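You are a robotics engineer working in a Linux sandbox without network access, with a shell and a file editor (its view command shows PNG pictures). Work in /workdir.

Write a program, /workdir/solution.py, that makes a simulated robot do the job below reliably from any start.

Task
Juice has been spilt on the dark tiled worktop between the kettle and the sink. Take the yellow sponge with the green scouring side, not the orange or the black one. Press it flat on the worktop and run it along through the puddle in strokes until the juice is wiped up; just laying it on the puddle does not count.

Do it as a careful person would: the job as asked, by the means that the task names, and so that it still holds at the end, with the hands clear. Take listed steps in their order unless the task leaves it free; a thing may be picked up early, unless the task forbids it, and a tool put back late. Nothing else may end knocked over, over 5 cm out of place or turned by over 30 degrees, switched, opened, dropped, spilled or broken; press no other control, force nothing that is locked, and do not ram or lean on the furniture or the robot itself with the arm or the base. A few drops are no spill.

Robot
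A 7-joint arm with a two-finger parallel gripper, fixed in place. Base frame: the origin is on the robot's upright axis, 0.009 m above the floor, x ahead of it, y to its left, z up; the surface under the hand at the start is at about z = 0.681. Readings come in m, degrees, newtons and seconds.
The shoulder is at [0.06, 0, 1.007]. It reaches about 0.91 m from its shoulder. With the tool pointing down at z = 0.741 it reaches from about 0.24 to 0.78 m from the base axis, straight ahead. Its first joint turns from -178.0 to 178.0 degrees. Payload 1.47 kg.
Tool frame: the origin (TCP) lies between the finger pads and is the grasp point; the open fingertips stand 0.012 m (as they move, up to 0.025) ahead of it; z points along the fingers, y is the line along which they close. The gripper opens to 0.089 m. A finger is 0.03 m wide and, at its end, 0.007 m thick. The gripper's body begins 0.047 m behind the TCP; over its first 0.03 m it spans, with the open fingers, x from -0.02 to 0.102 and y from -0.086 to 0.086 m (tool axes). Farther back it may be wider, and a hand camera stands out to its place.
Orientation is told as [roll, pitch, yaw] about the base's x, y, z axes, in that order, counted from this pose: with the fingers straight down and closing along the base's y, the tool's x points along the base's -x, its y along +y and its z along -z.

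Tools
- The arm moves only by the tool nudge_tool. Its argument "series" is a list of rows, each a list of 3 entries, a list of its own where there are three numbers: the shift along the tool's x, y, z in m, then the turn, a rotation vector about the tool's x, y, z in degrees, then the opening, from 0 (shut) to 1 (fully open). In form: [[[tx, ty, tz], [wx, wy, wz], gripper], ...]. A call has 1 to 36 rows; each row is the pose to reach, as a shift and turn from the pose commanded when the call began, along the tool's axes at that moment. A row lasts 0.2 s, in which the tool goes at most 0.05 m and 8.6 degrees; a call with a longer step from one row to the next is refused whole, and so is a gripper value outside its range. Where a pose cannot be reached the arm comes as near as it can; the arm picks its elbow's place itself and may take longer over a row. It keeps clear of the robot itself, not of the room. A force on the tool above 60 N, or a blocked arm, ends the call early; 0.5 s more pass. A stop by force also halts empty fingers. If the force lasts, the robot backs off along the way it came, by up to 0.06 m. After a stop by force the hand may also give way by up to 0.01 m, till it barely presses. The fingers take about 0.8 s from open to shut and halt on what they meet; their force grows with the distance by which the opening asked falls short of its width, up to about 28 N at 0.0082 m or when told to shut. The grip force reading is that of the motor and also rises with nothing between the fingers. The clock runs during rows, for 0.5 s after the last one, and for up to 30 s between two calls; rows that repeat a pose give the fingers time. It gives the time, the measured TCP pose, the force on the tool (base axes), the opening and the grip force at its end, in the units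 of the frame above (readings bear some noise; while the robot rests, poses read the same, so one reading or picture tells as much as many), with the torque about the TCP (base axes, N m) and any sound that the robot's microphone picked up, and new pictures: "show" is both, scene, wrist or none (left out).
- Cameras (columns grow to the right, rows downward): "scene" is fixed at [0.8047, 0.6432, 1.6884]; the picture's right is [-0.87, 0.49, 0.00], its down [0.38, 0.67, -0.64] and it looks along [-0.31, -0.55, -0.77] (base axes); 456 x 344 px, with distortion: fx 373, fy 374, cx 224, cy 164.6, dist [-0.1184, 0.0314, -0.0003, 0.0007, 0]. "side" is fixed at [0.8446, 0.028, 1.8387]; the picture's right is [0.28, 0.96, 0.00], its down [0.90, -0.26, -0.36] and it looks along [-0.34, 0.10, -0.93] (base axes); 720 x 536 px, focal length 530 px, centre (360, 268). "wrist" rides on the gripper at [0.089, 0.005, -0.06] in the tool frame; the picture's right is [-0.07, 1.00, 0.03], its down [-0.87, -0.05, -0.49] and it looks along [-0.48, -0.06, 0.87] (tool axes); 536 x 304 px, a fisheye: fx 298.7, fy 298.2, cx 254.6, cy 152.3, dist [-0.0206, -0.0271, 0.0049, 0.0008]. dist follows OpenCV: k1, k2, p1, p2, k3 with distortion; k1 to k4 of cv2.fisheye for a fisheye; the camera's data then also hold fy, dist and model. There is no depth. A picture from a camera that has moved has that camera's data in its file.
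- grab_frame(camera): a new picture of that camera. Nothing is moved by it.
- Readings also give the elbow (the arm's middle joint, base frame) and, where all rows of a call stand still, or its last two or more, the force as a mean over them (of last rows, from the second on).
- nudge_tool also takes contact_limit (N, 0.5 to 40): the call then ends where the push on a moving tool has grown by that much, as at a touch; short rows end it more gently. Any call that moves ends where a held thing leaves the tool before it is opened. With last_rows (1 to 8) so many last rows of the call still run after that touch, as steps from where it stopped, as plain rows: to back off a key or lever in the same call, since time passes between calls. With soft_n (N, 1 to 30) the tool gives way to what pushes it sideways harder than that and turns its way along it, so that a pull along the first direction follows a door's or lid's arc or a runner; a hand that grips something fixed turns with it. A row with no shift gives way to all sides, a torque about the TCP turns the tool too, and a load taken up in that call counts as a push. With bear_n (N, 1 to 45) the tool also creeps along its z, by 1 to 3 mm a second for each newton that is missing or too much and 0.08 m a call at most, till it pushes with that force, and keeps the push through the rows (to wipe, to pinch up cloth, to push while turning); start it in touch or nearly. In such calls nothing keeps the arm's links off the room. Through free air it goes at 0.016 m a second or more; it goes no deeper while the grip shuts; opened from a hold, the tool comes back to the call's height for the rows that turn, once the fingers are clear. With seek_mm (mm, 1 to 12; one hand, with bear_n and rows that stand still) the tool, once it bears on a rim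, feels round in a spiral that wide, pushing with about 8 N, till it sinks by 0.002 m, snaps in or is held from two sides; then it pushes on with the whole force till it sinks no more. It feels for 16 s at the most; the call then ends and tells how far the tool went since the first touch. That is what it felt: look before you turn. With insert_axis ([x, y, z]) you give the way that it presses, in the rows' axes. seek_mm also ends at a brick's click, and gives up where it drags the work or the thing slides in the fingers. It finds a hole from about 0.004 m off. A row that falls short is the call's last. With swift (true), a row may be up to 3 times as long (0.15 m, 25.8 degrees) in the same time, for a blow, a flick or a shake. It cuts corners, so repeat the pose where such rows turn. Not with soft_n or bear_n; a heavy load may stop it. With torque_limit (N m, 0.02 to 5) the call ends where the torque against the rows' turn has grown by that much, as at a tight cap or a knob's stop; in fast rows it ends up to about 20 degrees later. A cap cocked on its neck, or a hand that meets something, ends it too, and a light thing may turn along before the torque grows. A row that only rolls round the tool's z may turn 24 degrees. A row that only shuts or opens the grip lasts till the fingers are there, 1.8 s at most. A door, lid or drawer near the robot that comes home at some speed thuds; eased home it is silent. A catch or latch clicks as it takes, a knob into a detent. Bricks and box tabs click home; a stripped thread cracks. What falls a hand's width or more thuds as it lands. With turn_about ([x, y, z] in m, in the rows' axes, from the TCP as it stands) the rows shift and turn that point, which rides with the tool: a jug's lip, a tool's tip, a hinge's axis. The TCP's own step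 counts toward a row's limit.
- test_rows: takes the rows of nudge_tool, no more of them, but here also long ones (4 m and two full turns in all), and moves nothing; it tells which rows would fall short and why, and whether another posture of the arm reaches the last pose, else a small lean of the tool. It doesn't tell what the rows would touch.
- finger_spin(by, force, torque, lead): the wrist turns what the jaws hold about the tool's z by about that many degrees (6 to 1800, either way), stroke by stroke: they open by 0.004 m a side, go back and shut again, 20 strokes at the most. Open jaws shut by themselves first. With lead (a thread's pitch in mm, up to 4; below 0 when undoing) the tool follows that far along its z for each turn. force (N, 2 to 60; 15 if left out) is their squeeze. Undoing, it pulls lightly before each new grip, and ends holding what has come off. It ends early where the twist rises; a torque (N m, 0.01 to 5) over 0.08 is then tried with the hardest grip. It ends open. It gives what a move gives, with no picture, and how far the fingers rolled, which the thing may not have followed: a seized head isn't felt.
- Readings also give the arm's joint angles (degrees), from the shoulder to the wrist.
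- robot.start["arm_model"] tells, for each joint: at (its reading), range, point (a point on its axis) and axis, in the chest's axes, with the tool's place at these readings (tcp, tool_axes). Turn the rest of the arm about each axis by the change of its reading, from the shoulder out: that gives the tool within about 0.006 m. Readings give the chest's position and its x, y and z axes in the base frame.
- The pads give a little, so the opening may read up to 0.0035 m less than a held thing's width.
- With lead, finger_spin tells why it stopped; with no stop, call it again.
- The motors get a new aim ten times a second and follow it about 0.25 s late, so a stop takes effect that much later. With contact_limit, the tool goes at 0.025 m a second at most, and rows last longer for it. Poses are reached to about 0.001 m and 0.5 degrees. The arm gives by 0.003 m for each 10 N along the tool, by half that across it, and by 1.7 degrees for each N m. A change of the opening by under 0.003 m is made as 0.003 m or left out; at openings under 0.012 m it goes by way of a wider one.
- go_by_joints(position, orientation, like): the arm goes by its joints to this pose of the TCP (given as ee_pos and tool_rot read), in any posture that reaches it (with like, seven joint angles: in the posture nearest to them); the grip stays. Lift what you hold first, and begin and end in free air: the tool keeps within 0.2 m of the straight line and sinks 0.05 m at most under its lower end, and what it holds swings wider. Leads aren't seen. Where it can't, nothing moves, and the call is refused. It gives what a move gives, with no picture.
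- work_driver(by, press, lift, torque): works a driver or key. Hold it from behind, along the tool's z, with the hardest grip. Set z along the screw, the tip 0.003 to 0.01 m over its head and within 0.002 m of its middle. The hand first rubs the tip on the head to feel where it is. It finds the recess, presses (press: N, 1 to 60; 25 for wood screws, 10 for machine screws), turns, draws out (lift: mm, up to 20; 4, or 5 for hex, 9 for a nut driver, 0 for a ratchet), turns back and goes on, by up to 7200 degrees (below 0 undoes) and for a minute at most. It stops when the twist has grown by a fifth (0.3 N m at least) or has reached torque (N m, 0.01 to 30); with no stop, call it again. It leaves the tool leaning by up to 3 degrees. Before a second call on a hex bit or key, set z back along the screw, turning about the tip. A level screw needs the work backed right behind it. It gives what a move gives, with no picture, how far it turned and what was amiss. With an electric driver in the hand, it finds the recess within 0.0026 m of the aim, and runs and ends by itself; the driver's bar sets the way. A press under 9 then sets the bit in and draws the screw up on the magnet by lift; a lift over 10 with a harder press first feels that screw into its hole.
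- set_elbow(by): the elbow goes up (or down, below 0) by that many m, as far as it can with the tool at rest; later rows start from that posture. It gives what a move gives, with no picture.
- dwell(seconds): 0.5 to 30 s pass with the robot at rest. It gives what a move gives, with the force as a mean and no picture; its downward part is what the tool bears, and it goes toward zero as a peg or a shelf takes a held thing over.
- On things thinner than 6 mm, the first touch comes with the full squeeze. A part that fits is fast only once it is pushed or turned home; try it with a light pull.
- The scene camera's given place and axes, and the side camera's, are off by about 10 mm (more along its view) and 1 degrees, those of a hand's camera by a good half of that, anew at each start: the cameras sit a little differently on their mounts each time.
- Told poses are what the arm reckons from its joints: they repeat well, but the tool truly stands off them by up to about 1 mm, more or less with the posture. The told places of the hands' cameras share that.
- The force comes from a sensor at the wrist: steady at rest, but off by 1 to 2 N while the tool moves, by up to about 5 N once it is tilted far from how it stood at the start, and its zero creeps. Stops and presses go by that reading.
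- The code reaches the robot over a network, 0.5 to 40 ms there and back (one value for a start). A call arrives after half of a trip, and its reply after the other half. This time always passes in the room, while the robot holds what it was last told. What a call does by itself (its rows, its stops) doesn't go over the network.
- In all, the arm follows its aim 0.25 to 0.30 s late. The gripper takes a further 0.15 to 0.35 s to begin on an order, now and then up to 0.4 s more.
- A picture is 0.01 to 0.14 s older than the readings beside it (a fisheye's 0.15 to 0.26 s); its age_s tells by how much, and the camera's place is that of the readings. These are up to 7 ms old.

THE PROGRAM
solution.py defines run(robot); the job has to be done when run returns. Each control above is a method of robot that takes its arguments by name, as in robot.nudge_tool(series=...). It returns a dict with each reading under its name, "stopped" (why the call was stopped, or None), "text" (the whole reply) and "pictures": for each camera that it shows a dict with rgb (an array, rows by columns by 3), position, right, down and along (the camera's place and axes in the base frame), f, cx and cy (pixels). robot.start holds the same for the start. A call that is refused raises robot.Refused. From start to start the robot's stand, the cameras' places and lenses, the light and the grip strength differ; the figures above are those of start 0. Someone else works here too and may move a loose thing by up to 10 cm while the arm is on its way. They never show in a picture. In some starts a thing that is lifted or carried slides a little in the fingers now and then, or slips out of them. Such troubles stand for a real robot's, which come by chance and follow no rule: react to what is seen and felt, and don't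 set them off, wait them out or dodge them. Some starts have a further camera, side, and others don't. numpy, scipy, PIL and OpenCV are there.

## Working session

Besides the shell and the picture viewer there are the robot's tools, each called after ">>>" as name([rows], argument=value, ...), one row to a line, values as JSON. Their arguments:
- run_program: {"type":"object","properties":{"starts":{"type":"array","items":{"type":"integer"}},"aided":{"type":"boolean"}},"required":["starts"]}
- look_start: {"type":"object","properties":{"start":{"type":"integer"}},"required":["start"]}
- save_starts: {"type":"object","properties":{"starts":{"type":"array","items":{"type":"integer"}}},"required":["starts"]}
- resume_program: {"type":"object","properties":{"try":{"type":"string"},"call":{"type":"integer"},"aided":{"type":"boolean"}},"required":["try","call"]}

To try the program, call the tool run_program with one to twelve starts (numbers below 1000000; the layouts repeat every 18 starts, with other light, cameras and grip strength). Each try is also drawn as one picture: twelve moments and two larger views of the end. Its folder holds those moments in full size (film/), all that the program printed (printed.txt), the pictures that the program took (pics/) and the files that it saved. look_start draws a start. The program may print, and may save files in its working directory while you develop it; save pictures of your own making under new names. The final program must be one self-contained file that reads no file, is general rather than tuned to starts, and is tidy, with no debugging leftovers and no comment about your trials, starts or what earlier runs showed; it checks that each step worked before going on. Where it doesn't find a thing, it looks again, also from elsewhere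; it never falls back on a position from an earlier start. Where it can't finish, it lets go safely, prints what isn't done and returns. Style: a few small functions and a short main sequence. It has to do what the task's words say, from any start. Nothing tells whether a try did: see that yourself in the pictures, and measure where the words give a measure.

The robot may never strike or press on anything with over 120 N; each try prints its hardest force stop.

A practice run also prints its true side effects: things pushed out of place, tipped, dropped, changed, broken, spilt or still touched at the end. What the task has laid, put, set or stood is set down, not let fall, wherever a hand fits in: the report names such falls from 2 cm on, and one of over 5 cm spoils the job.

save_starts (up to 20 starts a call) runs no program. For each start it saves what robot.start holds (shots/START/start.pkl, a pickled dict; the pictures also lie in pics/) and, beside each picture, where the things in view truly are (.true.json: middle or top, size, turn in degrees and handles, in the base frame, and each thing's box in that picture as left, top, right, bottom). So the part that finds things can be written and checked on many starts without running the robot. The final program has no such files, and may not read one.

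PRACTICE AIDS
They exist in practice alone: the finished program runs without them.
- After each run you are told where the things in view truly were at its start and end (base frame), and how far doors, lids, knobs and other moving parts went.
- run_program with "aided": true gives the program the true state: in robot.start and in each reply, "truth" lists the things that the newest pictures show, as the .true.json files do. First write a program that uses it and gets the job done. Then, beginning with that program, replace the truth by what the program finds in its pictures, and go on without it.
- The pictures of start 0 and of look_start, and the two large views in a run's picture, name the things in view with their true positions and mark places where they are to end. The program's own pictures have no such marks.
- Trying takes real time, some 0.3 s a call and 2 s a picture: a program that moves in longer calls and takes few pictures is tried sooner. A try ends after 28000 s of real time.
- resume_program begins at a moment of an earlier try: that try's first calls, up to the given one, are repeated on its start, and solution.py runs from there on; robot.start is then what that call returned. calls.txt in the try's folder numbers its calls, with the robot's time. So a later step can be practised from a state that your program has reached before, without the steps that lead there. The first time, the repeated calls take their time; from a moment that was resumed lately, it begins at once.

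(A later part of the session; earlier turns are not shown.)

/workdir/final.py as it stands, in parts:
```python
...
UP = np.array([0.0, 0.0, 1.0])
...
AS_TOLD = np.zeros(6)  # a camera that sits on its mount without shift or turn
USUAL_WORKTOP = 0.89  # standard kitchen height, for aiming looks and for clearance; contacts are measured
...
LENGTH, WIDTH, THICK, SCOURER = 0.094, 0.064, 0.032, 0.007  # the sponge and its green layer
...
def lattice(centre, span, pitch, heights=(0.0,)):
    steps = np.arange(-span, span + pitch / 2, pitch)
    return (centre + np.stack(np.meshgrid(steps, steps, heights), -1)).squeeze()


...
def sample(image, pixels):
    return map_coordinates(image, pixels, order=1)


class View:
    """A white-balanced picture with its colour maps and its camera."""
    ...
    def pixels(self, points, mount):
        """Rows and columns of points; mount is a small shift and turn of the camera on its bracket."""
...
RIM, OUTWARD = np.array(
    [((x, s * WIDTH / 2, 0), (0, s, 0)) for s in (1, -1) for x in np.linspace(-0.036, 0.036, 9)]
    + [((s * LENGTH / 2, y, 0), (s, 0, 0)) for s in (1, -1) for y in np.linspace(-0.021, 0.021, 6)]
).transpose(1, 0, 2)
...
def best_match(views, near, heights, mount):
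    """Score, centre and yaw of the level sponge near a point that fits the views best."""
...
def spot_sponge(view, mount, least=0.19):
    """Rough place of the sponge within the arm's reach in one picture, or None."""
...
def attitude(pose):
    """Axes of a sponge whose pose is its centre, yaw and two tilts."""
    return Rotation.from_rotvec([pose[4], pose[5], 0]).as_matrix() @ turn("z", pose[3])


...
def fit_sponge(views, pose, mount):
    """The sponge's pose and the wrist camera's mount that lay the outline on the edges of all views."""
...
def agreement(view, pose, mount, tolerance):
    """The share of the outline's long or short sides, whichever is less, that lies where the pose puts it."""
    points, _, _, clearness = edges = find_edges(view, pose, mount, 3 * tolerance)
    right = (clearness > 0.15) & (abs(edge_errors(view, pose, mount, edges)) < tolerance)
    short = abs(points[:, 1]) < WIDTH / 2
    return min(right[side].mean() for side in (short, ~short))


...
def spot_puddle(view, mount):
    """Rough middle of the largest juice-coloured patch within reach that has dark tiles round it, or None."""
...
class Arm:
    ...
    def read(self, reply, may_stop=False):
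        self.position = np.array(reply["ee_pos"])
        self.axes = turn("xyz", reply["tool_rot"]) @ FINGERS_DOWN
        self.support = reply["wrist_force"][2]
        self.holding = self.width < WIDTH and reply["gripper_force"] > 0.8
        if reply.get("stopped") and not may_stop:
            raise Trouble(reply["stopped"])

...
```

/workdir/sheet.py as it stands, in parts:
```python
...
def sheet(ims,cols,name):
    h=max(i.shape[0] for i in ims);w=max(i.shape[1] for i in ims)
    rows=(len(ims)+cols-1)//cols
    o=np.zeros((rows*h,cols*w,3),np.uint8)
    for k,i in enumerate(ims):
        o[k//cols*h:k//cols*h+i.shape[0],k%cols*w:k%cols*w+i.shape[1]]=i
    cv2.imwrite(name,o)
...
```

>>> run_program(starts=[383808,179761,467564,769677,58768,87263,970614,633943,112826,433173,689278,70223])

```text
start 383808: the program ran to its end; ended at 151 s after 116 calls; force stops 0; side effects: none; picture: runs/020_start383808/film.png
truly, at the start (base frame, m): sponge middle [0.611, -0.598, 0.939]; teaspoon middle [0.502, 0.027, 0.741], turned -40.0 degrees; teaspoon middle [0.533, 0.066, 0.741], turned -40.0 degrees; teaspoon middle [0.564, 0.106, 0.741], turned -40.0 degrees; china cupboard right drawer middle [0.636, 0.113, 0.763], slid to 0.0749 (shut 0.0, open 0.39); teaspoon middle [0.595, 0.145, 0.741], turned -38.0 degrees
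truly, at the end (base frame, m): sponge middle [0.718, -0.229, 0.908]
truly, parts that move: china cupboard right drawer slides from 0 (shut) to 390 (open) mm: 74.9 at the start, 74.9 to 74.9 on the way, 74.9 at the end; tap spout turns from 0 (shut) to 60 (open) degrees: -14 at the start, -14 to -14 on the way, -14 at the end; hot tap lever turns from 0 (shut) to 90 (open) degrees: 0 at the start, 0 to 0 on the way, 0 at the end; cold tap lever turns from 0 (shut) to 90 (open) degrees: 0 at the start, 0 to 0 on the way, 0 at the end; soap dispenser pump slides from 0 (shut) to 13 (open) mm: -0 at the start, -0 to -0 on the way, -0 at the end
The juice is wiped up.

start 179761: the program ran to its end; ended at 154 s after 118 calls; force stops 0; side effects: none; picture: runs/020_start179761/film.png
truly, at the start (base frame, m): sponge middle [0.587, -0.621, 0.947]
truly, at the end (base frame, m): sponge middle [0.737, -0.243, 0.916]
truly, parts that move: tap spout turns from 0 (shut) to 60 (open) degrees: -14 at the start, -14 to -14 on the way, -14 at the end; hot tap lever turns from 0 (shut) to 90 (open) degrees: 0 at the start, 0 to 0 on the way, 0 at the end; cold tap lever turns from 0 (shut) to 90 (open) degrees: 0 at the start, 0 to 0 on the way, 0 at the end; soap dispenser pump slides from 0 (shut) to 13 (open) mm: -0 at the start, -0 to -0 on the way, -0 at the end; china cupboard right drawer slides from 0 (shut) to 390 (open) mm: 66.4 at the start, 66.4 to 66.4 on the way, 66.4 at the end
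The juice is wiped up.

start 467564: the program ran to its end; ended at 150 s after 116 calls; force stops 0; side effects: none; picture: runs/020_start467564/film.png
truly, at the start (base frame, m): sponge middle [0.552, -0.639, 0.938]; tap spout middle [0.371, -0.682, 1.147], turned to -14.0 degrees (shut 0.0, open 60.0); hot tap lever middle [0.468, -0.689, 0.97], turned to 0.0 degrees (shut 0.0, open 90.0); sponge middle [0.561, -0.619, 0.906]
truly, at the end (base frame, m): sponge middle [0.708, -0.256, 0.907]
truly, parts that move: tap spout turns from 0 (shut) to 60 (open) degrees: -14 at the start, -14 to -14 on the way, -14 at the end; hot tap lever turns from 0 (shut) to 90 (open) degrees: 0 at the start, 0 to 0 on the way, 0 at the end; cold tap lever turns from 0 (shut) to 90 (open) degrees: 0 at the start, 0 to 0 on the way, 0 at the end; soap dispenser pump slides from 0 (shut) to 13 (open) mm: -0 at the start, -0 to -0 on the way, -0 at the end
The juice is wiped up.

start 769677: the program ran to its end; ended at 149 s after 116 calls; force stops 0; side effects: none; picture: runs/020_start769677/film.png
truly, at the start (base frame, m): sponge middle [0.656, -0.566, 0.939]; tap spout middle [0.448, -0.643, 1.148], turned to -14.0 degrees (shut 0.0, open 60.0); sponge middle [0.631, -0.562, 0.907]; hot tap lever middle [0.545, -0.641, 0.971], turned to 0.0 degrees (shut 0.0, open 90.0); red dish cloth middle [0.731, -0.483, 0.896], its own corners [[0.843, -0.453, 0.894], [0.837, -0.451, 0.899], [0.741, -0.593, 0.899], [0.744, -0.593, 0.894]], 53% lying open
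truly, at the end (base frame, m): sponge middle [0.741, -0.197, 0.908]
truly, parts that move: tap spout turns from 0 (shut) to 60 (open) degrees: -14 at the start, -14 to -14 on the way, -14 at the end; hot tap lever turns from 0 (shut) to 90 (open) degrees: 0 at the start, 0 to 0 on the way, 0 at the end; cold tap lever turns from 0 (shut) to 90 (open) degrees: 0 at the start, 0 to 0 on the way, 0 at the end; soap dispenser pump slides from 0 (shut) to 13 (open) mm: -0 at the start, -0 to -0 on the way, -0 at the end; china cupboard right drawer slides from 0 (shut) to 390 (open) mm: 66.4 at the start, 66.4 to 66.4 on the way, 66.4 at the end
The juice is wiped up.

start 58768: the program ran to its end; ended at 154 s after 117 calls; force stops 0; side effects: none; picture: runs/020_start58768/film.png
truly, at the start (base frame, m): sponge middle [0.591, -0.624, 0.944]; tap spout middle [0.419, -0.665, 1.154], turned to -14.0 degrees (shut 0.0, open 60.0); hot tap lever middle [0.516, -0.671, 0.976], turned to 0.0 degrees (shut 0.0, open 90.0)
truly, at the end (base frame, m): sponge middle [0.748, -0.25, 0.913]
truly, parts that move: tap spout turns from 0 (shut) to 60 (open) degrees: -14 at the start, -14 to -14 on the way, -14 at the end; hot tap lever turns from 0 (shut) to 90 (open) degrees: 0 at the start, 0 to 0 on the way, 0 at the end; cold tap lever turns from 0 (shut) to 90 (open) degrees: 0 at the start, 0 to 0 on the way, 0 at the end; soap dispenser pump slides from 0 (shut) to 13 (open) mm: -0 at the start, -0 to -0 on the way, -0 at the end; china cupboard right drawer slides from 0 (shut) to 390 (open) mm: 0 at the start, 0 to 0 on the way, 0 at the end
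The juice is wiped up.

start 87263: the program ran to its end; ended at 147 s after 116 calls; force stops 0; side effects: none; picture: runs/020_start87263/film.png
truly, at the start (base frame, m): sponge middle [0.559, -0.607, 0.933]; tap spout middle [0.376, -0.678, 1.143], turned to -14.0 degrees (shut 0.0, open 60.0); sponge middle [0.565, -0.612, 0.901]; hot tap lever middle [0.473, -0.684, 0.965], turned to 0.0 degrees (shut 0.0, open 90.0)
truly, at the end (base frame, m): sponge middle [0.697, -0.243, 0.902]
truly, parts that move: tap spout turns from 0 (shut) to 60 (open) degrees: -14 at the start, -14 to -14 on the way, -14 at the end; hot tap lever turns from 0 (shut) to 90 (open) degrees: 0 at the start, 0 to 0 on the way, 0 at the end; cold tap lever turns from 0 (shut) to 90 (open) degrees: 0 at the start, 0 to 0 on the way, 0 at the end; soap dispenser pump slides from 0 (shut) to 13 (open) mm: -0 at the start, -0 to -0 on the way, -0 at the end; china cupboard right drawer slides from 0 (shut) to 390 (open) mm: 53.6 at the start, 53.6 to 53.6 on the way, 53.6 at the end
The juice is wiped up.

start 970614: the program ran to its end; ended at 153 s after 117 calls; force stops 0; side effects: none; picture: runs/020_start970614/film.png
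truly, at the start (base frame, m): sponge middle [0.834, 0.006, 0.928]
truly, at the end (base frame, m): sponge middle [0.678, 0.388, 0.897]
truly, parts that move: tap spout turns from 0 (shut) to 60 (open) degrees: -14 at the start, -14 to -14 on the way, -14 at the end; hot tap lever turns from 0 (shut) to 90 (open) degrees: 0 at the start, 0 to 0 on the way, 0 at the end; cold tap lever turns from 0 (shut) to 90 (open) degrees: 0 at the start, 0 to 0 on the way, 0 at the end; soap dispenser pump slides from 0 (shut) to 13 (open) mm: -0 at the start, -0 to -0 on the way, -0 at the end
The juice is wiped up.

start 633943: the program ran to its end; ended at 151 s after 115 calls; force stops 0; side effects: none; picture: runs/020_start633943/film.png
truly, at the start (base frame, m): sponge middle [0.558, -0.653, 0.929]; tap spout middle [0.348, -0.709, 1.138], turned to -14.0 degrees (shut 0.0, open 60.0); hot tap lever middle [0.445, -0.719, 0.961], turned to 0.0 degrees (shut 0.0, open 90.0); sponge middle [0.54, -0.651, 0.897]; red dish cloth middle [0.649, -0.585, 0.886], its own corners [[0.764, -0.568, 0.884], [0.758, -0.566, 0.889], [0.645, -0.694, 0.889], [0.649, -0.695, 0.883]], 53% lying open; dish brush middle [0.349, -0.838, 1.326], turned 135.0 degrees
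truly, at the end (base frame, m): sponge middle [0.693, -0.295, 0.897]
truly, parts that move: tap spout turns from 0 (shut) to 60 (open) degrees: -14 at the start, -14 to -14 on the way, -14 at the end; hot tap lever turns from 0 (shut) to 90 (open) degrees: 0 at the start, 0 to 0 on the way, 0 at the end; cold tap lever turns from 0 (shut) to 90 (open) degrees: 0 at the start, 0 to 0 on the way, 0 at the end; soap dispenser pump slides from 0 (shut) to 13 (open) mm: -0 at the start, -0 to -0 on the way, -0 at the end; china cupboard right drawer slides from 0 (shut) to 390 (open) mm: 0 at the start, 0 to 0 on the way, 0 at the end
The juice is wiped up.

start 112826: the program ran to its end; ended at 151 s after 117 calls; force stops 0; side effects: none; picture: runs/020_start112826/film.png
truly, at the start (base frame, m): sponge middle [0.475, -0.694, 0.928]
truly, at the end (base frame, m): sponge middle [0.645, -0.333, 0.896]
truly, parts that move: tap spout turns from 0 (shut) to 60 (open) degrees: -14 at the start, -14 to -14 on the way, -14 at the end; hot tap lever turns from 0 (shut) to 90 (open) degrees: 0 at the start, 0 to 0 on the way, 0 at the end; cold tap lever turns from 0 (shut) to 90 (open) degrees: 0 at the start, 0 to 0 on the way, 0 at the end; soap dispenser pump slides from 0 (shut) to 13 (open) mm: -0 at the start, -0 to -0 on the way, -0 at the end; china cupboard right drawer slides from 0 (shut) to 390 (open) mm: 0 at the start, 0 to 0 on the way, 0 at the end
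The juice is wiped up.

start 433173: the program ran to its end; ended at 155 s after 117 calls; force stops 0; side effects: none; picture: runs/020_start433173/film.png
truly, at the start (base frame, m): sponge middle [0.491, -0.704, 0.943]; tap spout middle [0.273, -0.753, 1.152], turned to -14.0 degrees (shut 0.0, open 60.0)
truly, at the end (base frame, m): sponge middle [0.657, -0.387, 0.911]
truly, parts that move: tap spout turns from 0 (shut) to 60 (open) degrees: -14 at the start, -14 to -14 on the way, -14 at the end; hot tap lever turns from 0 (shut) to 90 (open) degrees: 0 at the start, 0 to 0 on the way, 0 at the end; cold tap lever turns from 0 (shut) to 90 (open) degrees: 0 at the start, 0 to 0 on the way, 0 at the end; soap dispenser pump slides from 0 (shut) to 13 (open) mm: -0 at the start, -0 to -0 on the way, -0 at the end; china cupboard right drawer slides from 0 (shut) to 390 (open) mm: 74.9 at the start, 74.9 to 74.9 on the way, 74.9 at the end
The juice is wiped up.

start 689278: the program ran to its end; ended at 154 s after 117 calls; force stops 0; side effects: none; picture: runs/020_start689278/film.png
truly, at the start (base frame, m): sponge middle [0.473, -0.725, 0.929]
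truly, at the end (base frame, m): sponge middle [0.642, -0.371, 0.898]
truly, parts that move: tap spout turns from 0 (shut) to 60 (open) degrees: -14 at the start, -14 to -14 on the way, -14 at the end; hot tap lever turns from 0 (shut) to 90 (open) degrees: 0 at the start, 0 to 0 on the way, 0 at the end; cold tap lever turns from 0 (shut) to 90 (open) degrees: 0 at the start, 0 to 0 on the way, 0 at the end; soap dispenser pump slides from 0 (shut) to 13 (open) mm: -0 at the start, -0 to -0 on the way, -0 at the end
The juice is wiped up.

start 70223: the program ran to its end; ended at 156 s after 118 calls; force stops 0; side effects: none; picture: runs/020_start70223/film.png
truly, at the start (base frame, m): sponge middle [0.552, -0.638, 0.935]; china cupboard right drawer middle [0.688, -0.006, 0.76], slid to 0.0 (shut 0.0, open 0.39)
truly, at the end (base frame, m): sponge middle [0.687, -0.282, 0.904]
truly, parts that move: china cupboard right drawer slides from 0 (shut) to 390 (open) mm: 0 at the start, 0 to 0 on the way, 0 at the end; tap spout turns from 0 (shut) to 60 (open) degrees: -14 at the start, -14 to -14 on the way, -14 at the end; hot tap lever turns from 0 (shut) to 90 (open) degrees: 0 at the start, 0 to 0 on the way, 0 at the end; cold tap lever turns from 0 (shut) to 90 (open) degrees: 0 at the start, 0 to 0 on the way, 0 at the end; soap dispenser pump slides from 0 (shut) to 13 (open) mm: -0 at the start, -0 to -0 on the way, -0 at the end
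The juice is wiped up.
```

```bash
cd /workdir && ls runs/020_start70223 runs/020_start70223/pics runs/020_start70223/film | tr '\n' ' '; cat > ends.py <<'EOF'
import glob,sys,cv2
from sheet import sheet
ims=[]
for d in sorted(glob.glob(f'runs/{sys.argv[1]}*')):
    W=sorted(glob.glob(d+'/pics/*wrist.png')); F=sorted(glob.glob(d+'/film/*'))
    for f in (W[1],W[-1]):
        im=cv2.imread(f); im=cv2.resize(im,None,fx=180/im.shape[0],fy=180/im.shape[0],interpolation=cv2.INTER_AREA); cv2.putText(im,d[14:]+' '+f.split('/')[-1],(5,15),0,0.45,(255,0,255),1); ims.append(im)
sheet(ims,6,'v1.png')
EOF
python3 ends.py 020
```

```text
runs/020_start70223: calls.txt film film.png pics printed.txt solution.py  runs/020_start70223/film: 00_0s.png 01_7s.png 02_19s.png 03_30s.png 04_48s.png 05_61s.png 06_78s.png 07_90s.png 08_107s.png 09_121s.png 10_145s.png 11_156s.png  runs/020_start70223/pics: 000_scene.json 000_scene.png 000_side.json 000_side.png 000_wrist.json 000_wrist.png 002_scene.json 002_scene.png 007_wrist.json 007_wrist.png 009_scene.json 009_scene.png 013_wrist.json 013_wrist.png 017_wrist.json 017_wrist.png 021_wrist.json 021_wrist.png 024_wrist.json 024_wrist.png 028_wrist.json 028_wrist.png 032_wrist.json 032_wrist.png 056_wrist.json 056_wrist.png 060_wrist.json 060_wrist.png 063_wrist.json 063_wrist.png 067_wrist.json 067_wrist.png 071_wrist.json 071_wrist.png 074_wrist.json 074_wrist.png 078_wrist.json 078_wrist.png 124_wrist.json 124_wrist.png 127_wrist.json 127_wrist.png 130_wrist.json 130_wrist.png 134_wrist.json 134_wrist.png 137_wrist.json 137_wrist.png 141_wrist.json 141_wrist.png 
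```

View /workdir/v1.png

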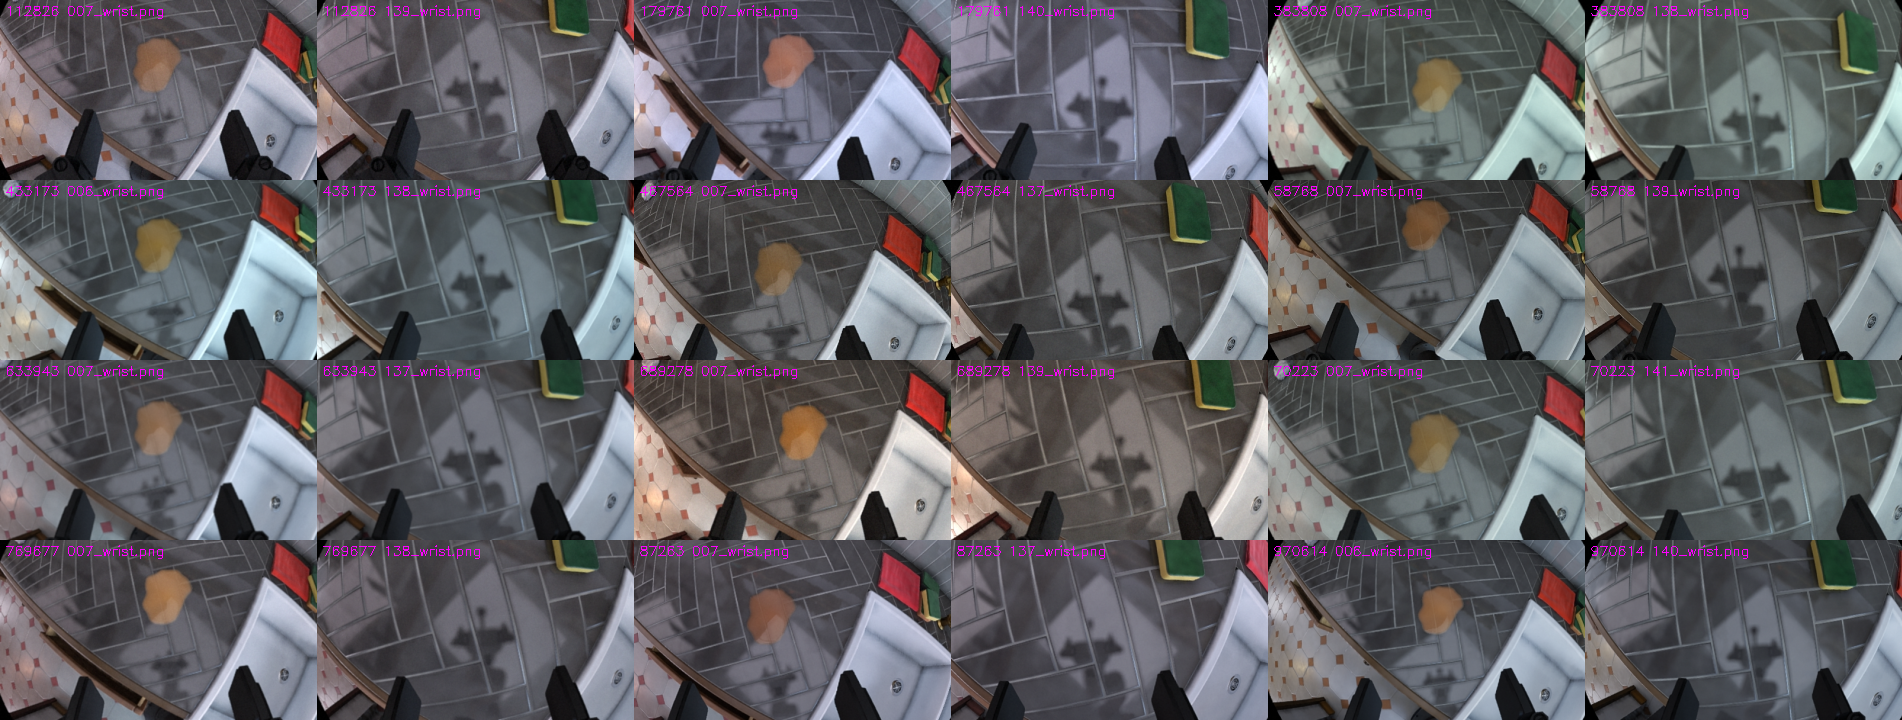

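View /workdir/runs/020_start70223/film.png

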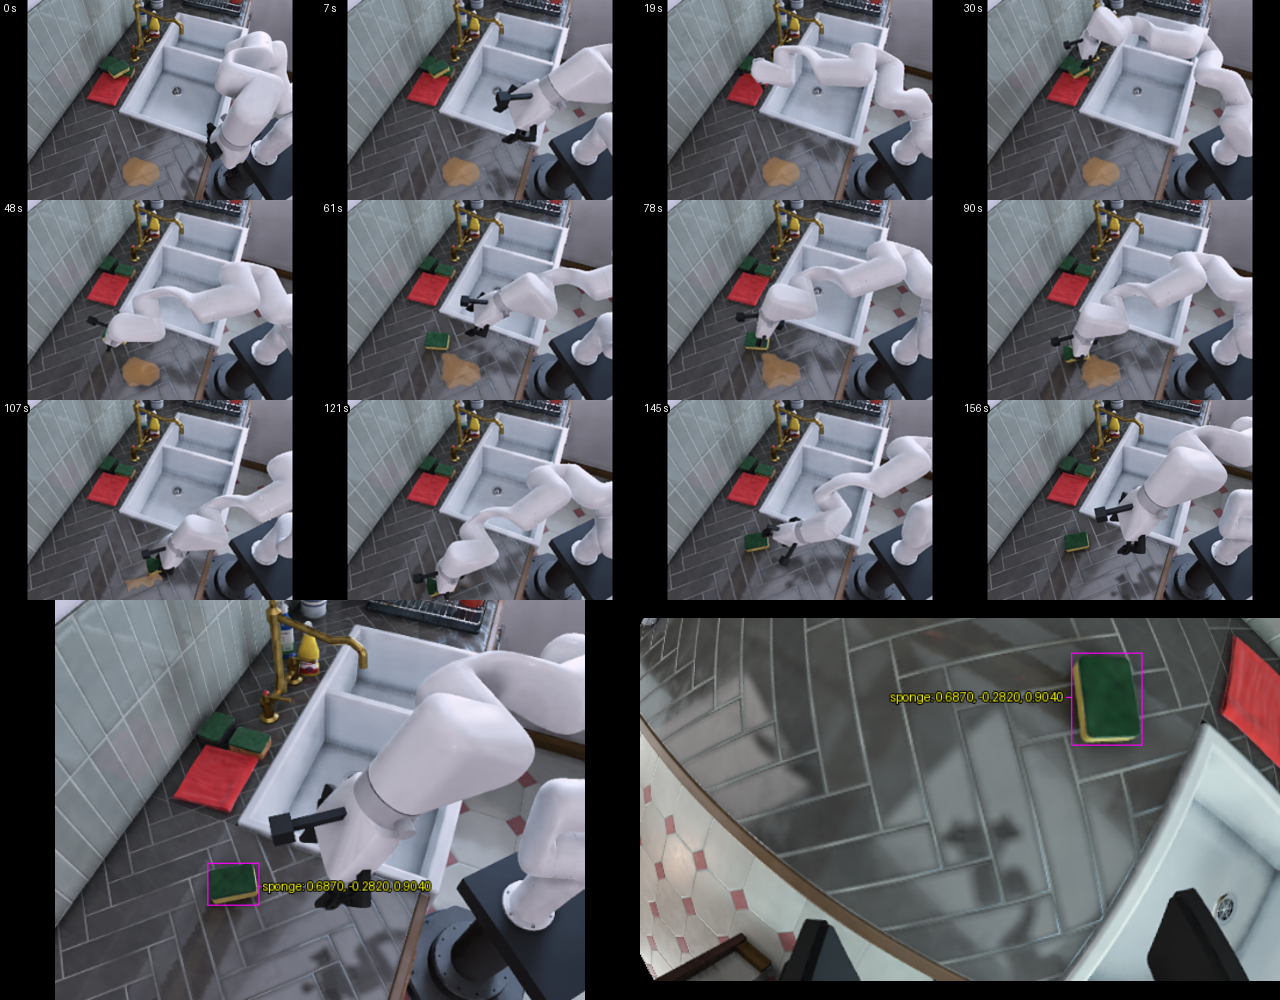

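```bash
cd /workdir && cat runs/020_start87263/pics/007_wrist.json; echo; cat > t15.py <<'EOF'
from final import *
import glob,json,sys
np.set_printoptions(suppress=True,precision=2,linewidth=200)
def V(f):
    c=json.load(open(f[:-4]+'.json')); c['rgb']=cv2.imread(f)[:,:,::-1].copy(); return View(c)
z=AS_TOLD
for d in sorted(glob.glob(f'runs/{sys.argv[1]}*')):
    W=sorted(glob.glob(d+'/pics/*wrist.png'))
    P=spot_puddle(V(W[1]),z); o=[]
    for f in (W[1],W[13]):
        v=V(f); r,g,b=[sample(c,v.pixels(lattice(P,0.03,0.003),z)).ravel() for c in v.rgb]
        o+=['r/b',np.percentile(r/b,[3,50]),'g/b',np.percentile(g/b,[3,50]),'r/g',np.percentile(r/g,[3,97]),'r-b %d'%np.percentile(r-b,3),'|']
    vs=[V(f) for f in W[3:7]]; n=spot_sponge(vs[0],z,0.12); sc,c,y=best_match(vs[:2],n,np.arange(-0.04,0.041,0.008),z); p,m=fit_sponge(vs,np.r_[c,y,0,0],z)
    flank, out = p[:3] + (RIM - 0.003 * UP) @ attitude(p).T, OUTWARD @ attitude(p).T; C=[]
    for view in vs:
        seen = ((view.origin - flank) * out).sum(1) > 0.25 * np.linalg.norm(view.origin - flank, axis=1)
        C.append([sample(plane, view.pixels(flank[seen], m)) for plane in view.rgb])
    r,g,b=np.median(np.hstack(C),axis=1)
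    print(d[14:],*o,'spot %.2f %.2f'%tuple(best_match([v],np.r_[n[:2],USUAL_WORKTOP+THICK],[0.],z)[0] for v in (V(W[2]),vs[0])),'ag %.2f'%np.mean([agreement(v,p,m,3) for v in vs]),'hue %.2f'%((g-b)/(r-b)),'chk %.2f'%agreement(V(W[7]),p,m,4),flush=True)
EOF
python3 t15.py 020
```

```text
{"position": [0.5272, -0.0795, 1.314], "right": [-0.2505, -0.9677, 0.0289], "down": [-0.9513, 0.2405, -0.1929], "along": [0.1797, -0.0758, -0.9808], "f": 298.7, "cx": 254.7, "cy": 146.6, "fy": 298.3, "dist": [-0.0243, -0.0165, 0.003, 0.0014], "model": "fisheye", "age_s": 0.18}
112826 r/b [1.58 1.78] g/b [1.27 1.36] r/g [1.23 1.37] r-b 54 | r/b [1.55 1.61] g/b [1.25 1.29] r/g [1.23 1.37] r-b 54 | spot 0.44 0.35 ag 0.81 hue 0.67 chk 0.92
179761 r/b [1.81 1.93] g/b [1.28 1.33] r/g [1.4  1.51] r-b 75 | r/b [1.42 1.46] g/b [1.16 1.18] r/g [1.22 1.42] r-b 52 | spot 0.37 0.27 ag 0.85 hue 0.60 chk 0.83
383808 r/b [1.59 1.91] g/b [1.32 1.48] r/g [1.21 1.33] r-b 59 | r/b [1.51 1.57] g/b [1.28 1.31] r/g [1.18 1.31] r-b 64 | spot 0.35 0.36 ag 0.86 hue 0.67 chk 0.78
433173 r/b [2.08 2.39] g/b [1.61 1.8 ] r/g [1.28 1.36] r-b 73 | r/b [1.86 2.  ] g/b [1.51 1.6 ] r/g [1.23 1.35] r-b 80 | spot 0.48 0.40 ag 0.96 hue 0.64 chk 0.50
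467564 r/b [1.55 1.94] g/b [1.29 1.5 ] r/g [1.2  1.33] r-b 48 | r/b [1.47 1.52] g/b [1.25 1.29] r/g [1.16 1.31] r-b 48 | spot 0.38 0.31 ag 0.83 hue 0.75 chk 0.94
58768 r/b [2.05 2.25] g/b [1.47 1.54] r/g [1.39 1.49] r-b 59 | r/b [1.6 1.7] g/b [1.27 1.32] r/g [1.25 1.48] r-b 58 | spot 0.43 0.30 ag 0.92 hue 0.77 chk 0.75
633943 r/b [1.53 1.72] g/b [1.24 1.33] r/g [1.23 1.34] r-b 53 | r/b [1.47 1.5 ] g/b [1.22 1.24] r/g [1.2  1.32] r-b 55 | spot 0.43 0.29 ag 0.71 hue 0.67 chk 0.78
689278 r/b [1.89 2.34] g/b [1.49 1.73] r/g [1.27 1.44] r-b 75 | r/b [1.67 1.76] g/b [1.37 1.42] r/g [1.22 1.4 ] r-b 68 | spot 0.35 0.25 ag 0.73 hue 0.71 chk 0.83
70223 r/b [1.63 1.98] g/b [1.36 1.54] r/g [1.2  1.32] r-b 55 | r/b [1.56 1.62] g/b [1.31 1.35] r/g [1.18 1.3 ] r-b 57 | spot 0.46 0.37 ag 0.93 hue 0.73 chk 0.83
769677 r/b [1.81 2.08] g/b [1.42 1.55] r/g [1.27 1.38] r-b 76 | r/b [1.55 1.59] g/b [1.29 1.32] r/g [1.19 1.33] r-b 61 | spot 0.51 0.27 ag 0.85 hue 0.73 chk 0.67
87263 r/b [1.56 1.93] g/b [1.21 1.34] r/g [1.29 1.51] r-b 52 | r/b [1.5  1.56] g/b [1.19 1.22] r/g [1.26 1.48] r-b 55 | spot 0.45 0.36 ag 0.69 hue 0.60 chk 0.75
970614 r/b [1.98 2.17] g/b [1.43 1.53] r/g [1.38 1.47] r-b 71 | r/b [1.63 1.8 ] g/b [1.3  1.37] r/g [1.25 1.44] r-b 61 | spot 0.50 0.41 ag 0.84 hue 0.74 chk 0.83
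```

>>> run_program(starts=[600396,255067,46034,103185,513352,495101,84207,285701,108798,651834,502580,71530])

```text
start 600396: the program ran to its end; ended at 160 s after 119 calls; force stops 0; side effects: none; picture: runs/021_start600396/film.png
truly, at the start (base frame, m): sponge middle [0.632, -0.577, 0.931]; tap spout middle [0.435, -0.635, 1.141], turned to -14.0 degrees (shut 0.0, open 60.0); dish brush middle [0.444, -0.764, 1.328], turned 138.0 degrees
truly, at the end (base frame, m): sponge middle [0.771, -0.195, 0.9]
truly, parts that move: tap spout turns from 0 (shut) to 60 (open) degrees: -14 at the start, -14 to -14 on the way, -14 at the end; hot tap lever turns from 0 (shut) to 90 (open) degrees: 0 at the start, 0 to 0 on the way, 0 at the end; cold tap lever turns from 0 (shut) to 90 (open) degrees: 0 at the start, 0 to 0 on the way, 0 at the end; soap dispenser pump slides from 0 (shut) to 13 (open) mm: -0 at the start, -0 to -0 on the way, -0 at the end; china cupboard right drawer slides from 0 (shut) to 390 (open) mm: 46.1 at the start, 46.1 to 46.1 on the way, 46.1 at the end
The juice is wiped up.

start 255067: the program ran to its end; ended at 154 s after 116 calls; force stops 0; side effects: none; picture: runs/021_start255067/film.png
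truly, at the start (base frame, m): sponge middle [0.842, -0.207, 0.939]; tap spout middle [0.733, -0.361, 1.148], turned to -14.0 degrees (shut 0.0, open 60.0)
truly, at the end (base frame, m): sponge middle [0.724, 0.162, 0.907]
truly, parts that move: tap spout turns from 0 (shut) to 60 (open) degrees: -14 at the start, -14 to -14 on the way, -14 at the end; hot tap lever turns from 0 (shut) to 90 (open) degrees: 0 at the start, 0 to 0 on the way, 0 at the end; cold tap lever turns from 0 (shut) to 90 (open) degrees: 0 at the start, 0 to 0 on the way, 0 at the end; soap dispenser pump slides from 0 (shut) to 13 (open) mm: -0 at the start, -0 to -0 on the way, -0 at the end
The juice is wiped up.

start 46034: the program ran to its end; ended at 153 s after 120 calls; force stops 0; side effects: none; picture: runs/021_start46034/film.png
truly, at the start (base frame, m): sponge middle [0.518, -0.666, 0.93]; tap spout middle [0.309, -0.705, 1.139], turned to -14.0 degrees (shut 0.0, open 60.0)
truly, at the end (base frame, m): sponge middle [0.695, -0.33, 0.898]
truly, parts that move: tap spout turns from 0 (shut) to 60 (open) degrees: -14 at the start, -14 to -14 on the way, -14 at the end; hot tap lever turns from 0 (shut) to 90 (open) degrees: 0 at the start, 0 to 0 on the way, 0 at the end; cold tap lever turns from 0 (shut) to 90 (open) degrees: 0 at the start, 0 to 0 on the way, 0 at the end; soap dispenser pump slides from 0 (shut) to 13 (open) mm: -0 at the start, -0 to -0 on the way, -0 at the end
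The juice is wiped up.

start 103185: the program ran to its end; ended at 153 s after 119 calls; force stops 0; side effects: none; picture: runs/021_start103185/film.png
truly, at the start (base frame, m): sponge middle [0.536, -0.618, 0.934]
truly, at the end (base frame, m): sponge middle [0.708, -0.281, 0.902]
truly, parts that move: tap spout turns from 0 (shut) to 60 (open) degrees: -14 at the start, -14 to -14 on the way, -14 at the end; hot tap lever turns from 0 (shut) to 90 (open) degrees: 0 at the start, 0 to 0 on the way, 0 at the end; cold tap lever turns from 0 (shut) to 90 (open) degrees: 0 at the start, 0 to 0 on the way, 0 at the end
The juice is wiped up.

start 513352: the program ran to its end; ended at 154 s after 118 calls; force stops 0; side effects: none; picture: runs/021_start513352/film.png
truly, at the start (base frame, m): sponge middle [0.66, -0.532, 0.931]; tap spout middle [0.456, -0.613, 1.14], turned to -14.0 degrees (shut 0.0, open 60.0)
truly, at the end (base frame, m): sponge middle [0.767, -0.169, 0.899]
truly, parts that move: tap spout turns from 0 (shut) to 60 (open) degrees: -14 at the start, -14 to -14 on the way, -14 at the end; hot tap lever turns from 0 (shut) to 90 (open) degrees: 0 at the start, 0 to 0 on the way, 0 at the end; cold tap lever turns from 0 (shut) to 90 (open) degrees: 0 at the start, 0 to 0 on the way, 0 at the end; soap dispenser pump slides from 0 (shut) to 13 (open) mm: -0 at the start, -0 to -0 on the way, -0 at the end; china cupboard right drawer slides from 0 (shut) to 390 (open) mm: 58.9 at the start, 58.9 to 58.9 on the way, 58.9 at the end
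The juice is wiped up.

start 495101: the program ran to its end; ended at 146 s after 117 calls; force stops 0; side effects: none; picture: runs/021_start495101/film.png
truly, at the start (base frame, m): sponge middle [0.526, -0.653, 0.941]; tap spout middle [0.312, -0.701, 1.151], turned to -14.0 degrees (shut 0.0, open 60.0); hot tap lever middle [0.408, -0.717, 0.973], turned to 0.0 degrees (shut 0.0, open 90.0); sponge middle [0.507, -0.654, 0.909]
truly, at the end (base frame, m): sponge middle [0.688, -0.312, 0.91]
truly, parts that move: tap spout turns from 0 (shut) to 60 (open) degrees: -14 at the start, -14 to -14 on the way, -14 at the end; hot tap lever turns from 0 (shut) to 90 (open) degrees: 0 at the start, 0 to 0 on the way, 0 at the end; cold tap lever turns from 0 (shut) to 90 (open) degrees: 0 at the start, 0 to 0 on the way, 0 at the end; soap dispenser pump slides from 0 (shut) to 13 (open) mm: -0 at the start, -0 to -0 on the way, -0 at the end
The juice is wiped up.

start 84207: the program ran to its end; ended at 153 s after 116 calls; force stops 0; side effects: none; picture: runs/021_start84207/film.png
truly, at the start (base frame, m): sponge middle [0.491, -0.704, 0.943]; teaspoon middle [0.494, -0.095, 0.745], turned -53.0 degrees; teaspoon middle [0.533, -0.064, 0.745], turned -53.0 degrees
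truly, at the end (base frame, m): sponge middle [0.664, -0.379, 0.911]
truly, parts that move: tap spout turns from 0 (shut) to 60 (open) degrees: -14 at the start, -14 to -14 on the way, -14 at the end; hot tap lever turns from 0 (shut) to 90 (open) degrees: 0 at the start, 0 to 0 on the way, 0 at the end; cold tap lever turns from 0 (shut) to 90 (open) degrees: 0 at the start, 0 to 0 on the way, 0 at the end; soap dispenser pump slides from 0 (shut) to 13 (open) mm: -0 at the start, -0 to -0 on the way, -0 at the end; china cupboard right drawer slides from 0 (shut) to 390 (open) mm: 74.9 at the start, 74.9 to 74.9 on the way, 74.9 at the end
The juice is wiped up.

start 285701: the program ran to its end; ended at 148 s after 115 calls; force stops 0; side effects: none; picture: runs/021_start285701/film.png
truly, at the start (base frame, m): sponge middle [0.552, -0.638, 0.935]; tap spout middle [0.331, -0.692, 1.145], turned to -14.0 degrees (shut 0.0, open 60.0); hot tap lever middle [0.427, -0.704, 0.967], turned to 0.0 degrees (shut 0.0, open 90.0)
truly, at the end (base frame, m): sponge middle [0.683, -0.286, 0.904]
truly, parts that move: tap spout turns from 0 (shut) to 60 (open) degrees: -14 at the start, -14 to -14 on the way, -14 at the end; hot tap lever turns from 0 (shut) to 90 (open) degrees: 0 at the start, 0 to 0 on the way, 0 at the end; cold tap lever turns from 0 (shut) to 90 (open) degrees: 0 at the start, 0 to 0 on the way, 0 at the end; soap dispenser pump slides from 0 (shut) to 13 (open) mm: -0 at the start, -0 to -0 on the way, -0 at the end; china cupboard right drawer slides from 0 (shut) to 390 (open) mm: 0 at the start, 0 to 0 on the way, 0 at the end
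The juice is wiped up.

start 108798: the program ran to its end; ended at 156 s after 120 calls; force stops 0; side effects: none; picture: runs/021_start108798/film.png
truly, at the start (base frame, m): sponge middle [0.632, -0.577, 0.931]; tap spout middle [0.435, -0.635, 1.141], turned to -14.0 degrees (shut 0.0, open 60.0)
truly, at the end (base frame, m): sponge middle [0.759, -0.198, 0.9]
truly, parts that move: tap spout turns from 0 (shut) to 60 (open) degrees: -14 at the start, -14 to -14 on the way, -14 at the end; hot tap lever turns from 0 (shut) to 90 (open) degrees: 0 at the start, 0 to 0 on the way, 0 at the end; cold tap lever turns from 0 (shut) to 90 (open) degrees: 0 at the start, 0 to 0 on the way, 0 at the end; soap dispenser pump slides from 0 (shut) to 13 (open) mm: -0 at the start, -0 to -0 on the way, -0 at the end; china cupboard right drawer slides from 0 (shut) to 390 (open) mm: 46.1 at the start, 46.1 to 46.1 on the way, 46.1 at the end
The juice is wiped up.

start 651834: the program ran to its end; ended at 147 s after 116 calls; force stops 0; side effects: none; picture: runs/021_start651834/film.png
truly, at the start (base frame, m): sponge middle [0.834, 0.006, 0.928]
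truly, at the end (base frame, m): sponge middle [0.676, 0.385, 0.897]
truly, parts that move: tap spout turns from 0 (shut) to 60 (open) degrees: -14 at the start, -14 to -14 on the way, -14 at the end; hot tap lever turns from 0 (shut) to 90 (open) degrees: 0 at the start, 0 to 0 on the way, 0 at the end; cold tap lever turns from 0 (shut) to 90 (open) degrees: 0 at the start, 0 to 0 on the way, 0 at the end; soap dispenser pump slides from 0 (shut) to 13 (open) mm: -0 at the start, -0 to -0 on the way, -0 at the end; china cupboard right drawer slides from 0 (shut) to 390 (open) mm: 0 at the start, 0 to 0 on the way, 0 at the end
The juice is wiped up.

start 502580: the program ran to its end; ended at 152 s after 116 calls; force stops 0; side effects: none; picture: runs/021_start502580/film.png
truly, at the start (base frame, m): sponge middle [0.475, -0.694, 0.928]; tap spout middle [0.276, -0.713, 1.137], turned to -14.0 degrees (shut 0.0, open 60.0); sponge middle [0.472, -0.669, 0.896]; red dish cloth middle [0.586, -0.611, 0.885], its own corners [[0.701, -0.604, 0.883], [0.696, -0.601, 0.888], [0.574, -0.72, 0.888], [0.577, -0.722, 0.882]], 53% lying open
truly, at the end (base frame, m): sponge middle [0.647, -0.324, 0.896]
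truly, parts that move: tap spout turns from 0 (shut) to 60 (open) degrees: -14 at the start, -14 to -14 on the way, -14 at the end; hot tap lever turns from 0 (shut) to 90 (open) degrees: 0 at the start, 0 to 0 on the way, 0 at the end; cold tap lever turns from 0 (shut) to 90 (open) degrees: 0 at the start, 0 to 0 on the way, 0 at the end; soap dispenser pump slides from 0 (shut) to 13 (open) mm: -0 at the start, -0 to -0 on the way, -0 at the end; china cupboard right drawer slides from 0 (shut) to 390 (open) mm: 0 at the start, 0 to 0 on the way, 0 at the end
The juice is wiped up.

start 71530: the program ran to its end; ended at 156 s after 119 calls; force stops 0; side effects: none; picture: runs/021_start71530/film.png
truly, at the start (base frame, m): sponge middle [0.591, -0.624, 0.944]
truly, at the end (base frame, m): sponge middle [0.751, -0.236, 0.913]
truly, parts that move: tap spout turns from 0 (shut) to 60 (open) degrees: -14 at the start, -14 to -14 on the way, -14 at the end; hot tap lever turns from 0 (shut) to 90 (open) degrees: 0 at the start, 0 to 0 on the way, 0 at the end; cold tap lever turns from 0 (shut) to 90 (open) degrees: 0 at the start, 0 to 0 on the way, 0 at the end; soap dispenser pump slides from 0 (shut) to 13 (open) mm: -0 at the start, -0 to -0 on the way, -0 at the end
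The juice is wiped up.
```

```bash
cd /workdir && cmp solution.py final.py && cmp solution.py runs/021_start71530/solution.py && cmp solution.py runs/020_start70223/solution.py && echo same; grep -n -i -E "dbg|truth|pickle|open\(|trial|DROP|WATCH" solution.py; cat runs/020*/printed.txt runs/021*/printed.txt | sort | uniq -c; python3 ends.py 021; python3 t15.py 021
```

```text
same
     24 The juice is wiped up.
103185 r/b [1.88 2.14] g/b [1.45 1.59] r/g [1.3  1.37] r-b 78 | r/b [1.57 1.66] g/b [1.3  1.35] r/g [1.21 1.33] r-b 64 | spot 0.55 0.43 ag 0.92 hue 0.66 chk 0.89
108798 r/b [1.87 2.  ] g/b [1.5  1.58] r/g [1.24 1.31] r-b 66 | r/b [1.5  1.55] g/b [1.29 1.34] r/g [1.15 1.25] r-b 60 | spot 0.50 0.43 ag 0.95 hue 0.76 chk 1.00
255067 r/b [1.5  1.75] g/b [1.24 1.35] r/g [1.21 1.35] r-b 49 | r/b [1.43 1.46] g/b [1.21 1.23] r/g [1.18 1.32] r-b 47 | spot 0.50 0.39 ag 0.94 hue 0.65 chk 0.83
285701 r/b [1.81 2.31] g/b [1.4  1.63] r/g [1.29 1.47] r-b 77 | r/b [1.61 1.67] g/b [1.3  1.35] r/g [1.23 1.4 ] r-b 70 | spot 0.50 0.42 ag 0.92 hue 0.72 chk 0.83
46034 r/b [1.91 2.11] g/b [1.42 1.53] r/g [1.33 1.43] r-b 57 | r/b [1.66 1.73] g/b [1.31 1.35] r/g [1.25 1.42] r-b 62 | spot 0.38 0.29 ag 0.84 hue 0.63 chk 0.83
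495101 r/b [1.59 1.83] g/b [1.24 1.35] r/g [1.28 1.4 ] r-b 56 | r/b [1.49 1.53] g/b [1.21 1.23] r/g [1.23 1.38] r-b 59 | spot 0.40 0.37 ag 0.79 hue 0.68 chk 0.78
502580 r/b [1.52 1.84] g/b [1.27 1.43] r/g [1.19 1.33] r-b 57 | r/b [1.41 1.45] g/b [1.21 1.24] r/g [1.15 1.29] r-b 53 | spot 0.38 0.32 ag 0.80 hue 0.72 chk 0.89
513352 r/b [1.84 2.06] g/b [1.51 1.66] r/g [1.21 1.27] r-b 57 | r/b [1.52 1.58] g/b [1.33 1.36] r/g [1.14 1.26] r-b 56 | spot 0.30 0.27 ag 0.75 hue 0.65 chk 0.78
600396 r/b [2.05 2.22] g/b [1.54 1.63] r/g [1.32 1.4 ] r-b 75 | r/b [1.58 1.66] g/b [1.3  1.35] r/g [1.21 1.36] r-b 67 | spot 0.54 0.41 ag 0.94 hue 0.71 chk 1.00
651834 r/b [2.23 2.44] g/b [1.69 1.8 ] r/g [1.31 1.4 ] r-b 88 | r/b [1.69 1.98] g/b [1.39 1.57] r/g [1.2 1.4] r-b 68 | spot 0.45 0.33 ag 0.88 hue 0.75 chk 0.89
71530 r/b [2.04 2.21] g/b [1.55 1.64] r/g [1.31 1.38] r-b 85 | r/b [1.47 1.52] g/b [1.25 1.28] r/g [1.16 1.34] r-b 53 | spot 0.37 0.33 ag 0.96 hue 0.74 chk 0.83
84207 r/b [1.59 1.72] g/b [1.23 1.28] r/g [1.29 1.38] r-b 58 | r/b [1.38 1.41] g/b [1.15 1.17] r/g [1.19 1.33] r-b 45 | spot 0.56 0.40 ag 0.98 hue 0.68 chk 0.67
```

View /workdir/v1.png

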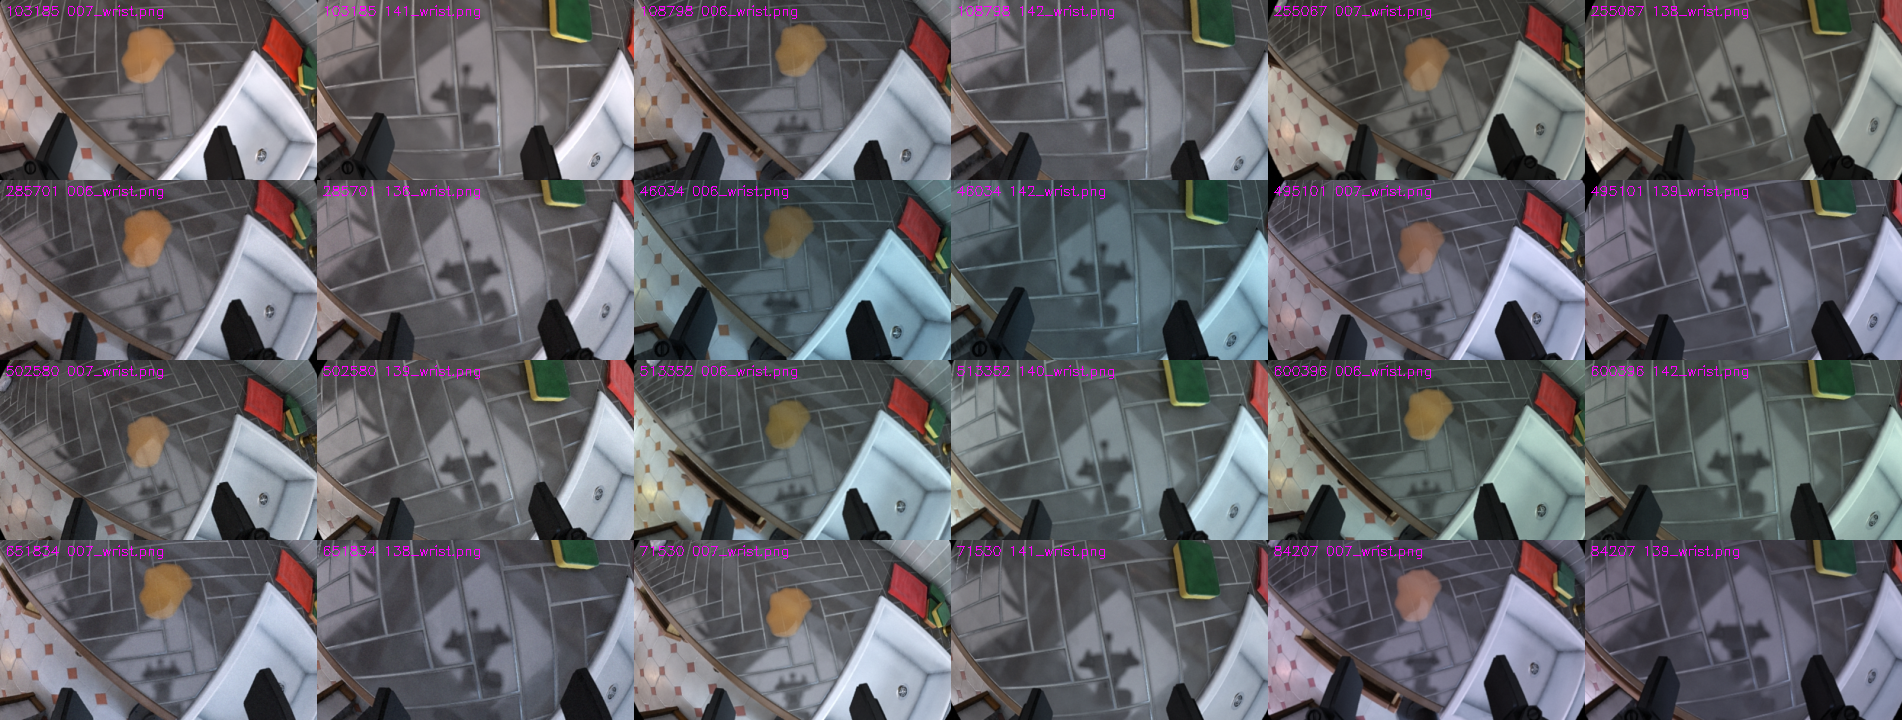

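```bash
cd /workdir && cmp solution.py final.py && echo identical && python -c "import ast;ast.parse(open('solution.py').read());print('parses')" && wc -l solution.py && grep -nE "open\(|imwrite|\.save\(|pickle|truth" solution.py
```

```text
identical
parses
536 solution.py
```

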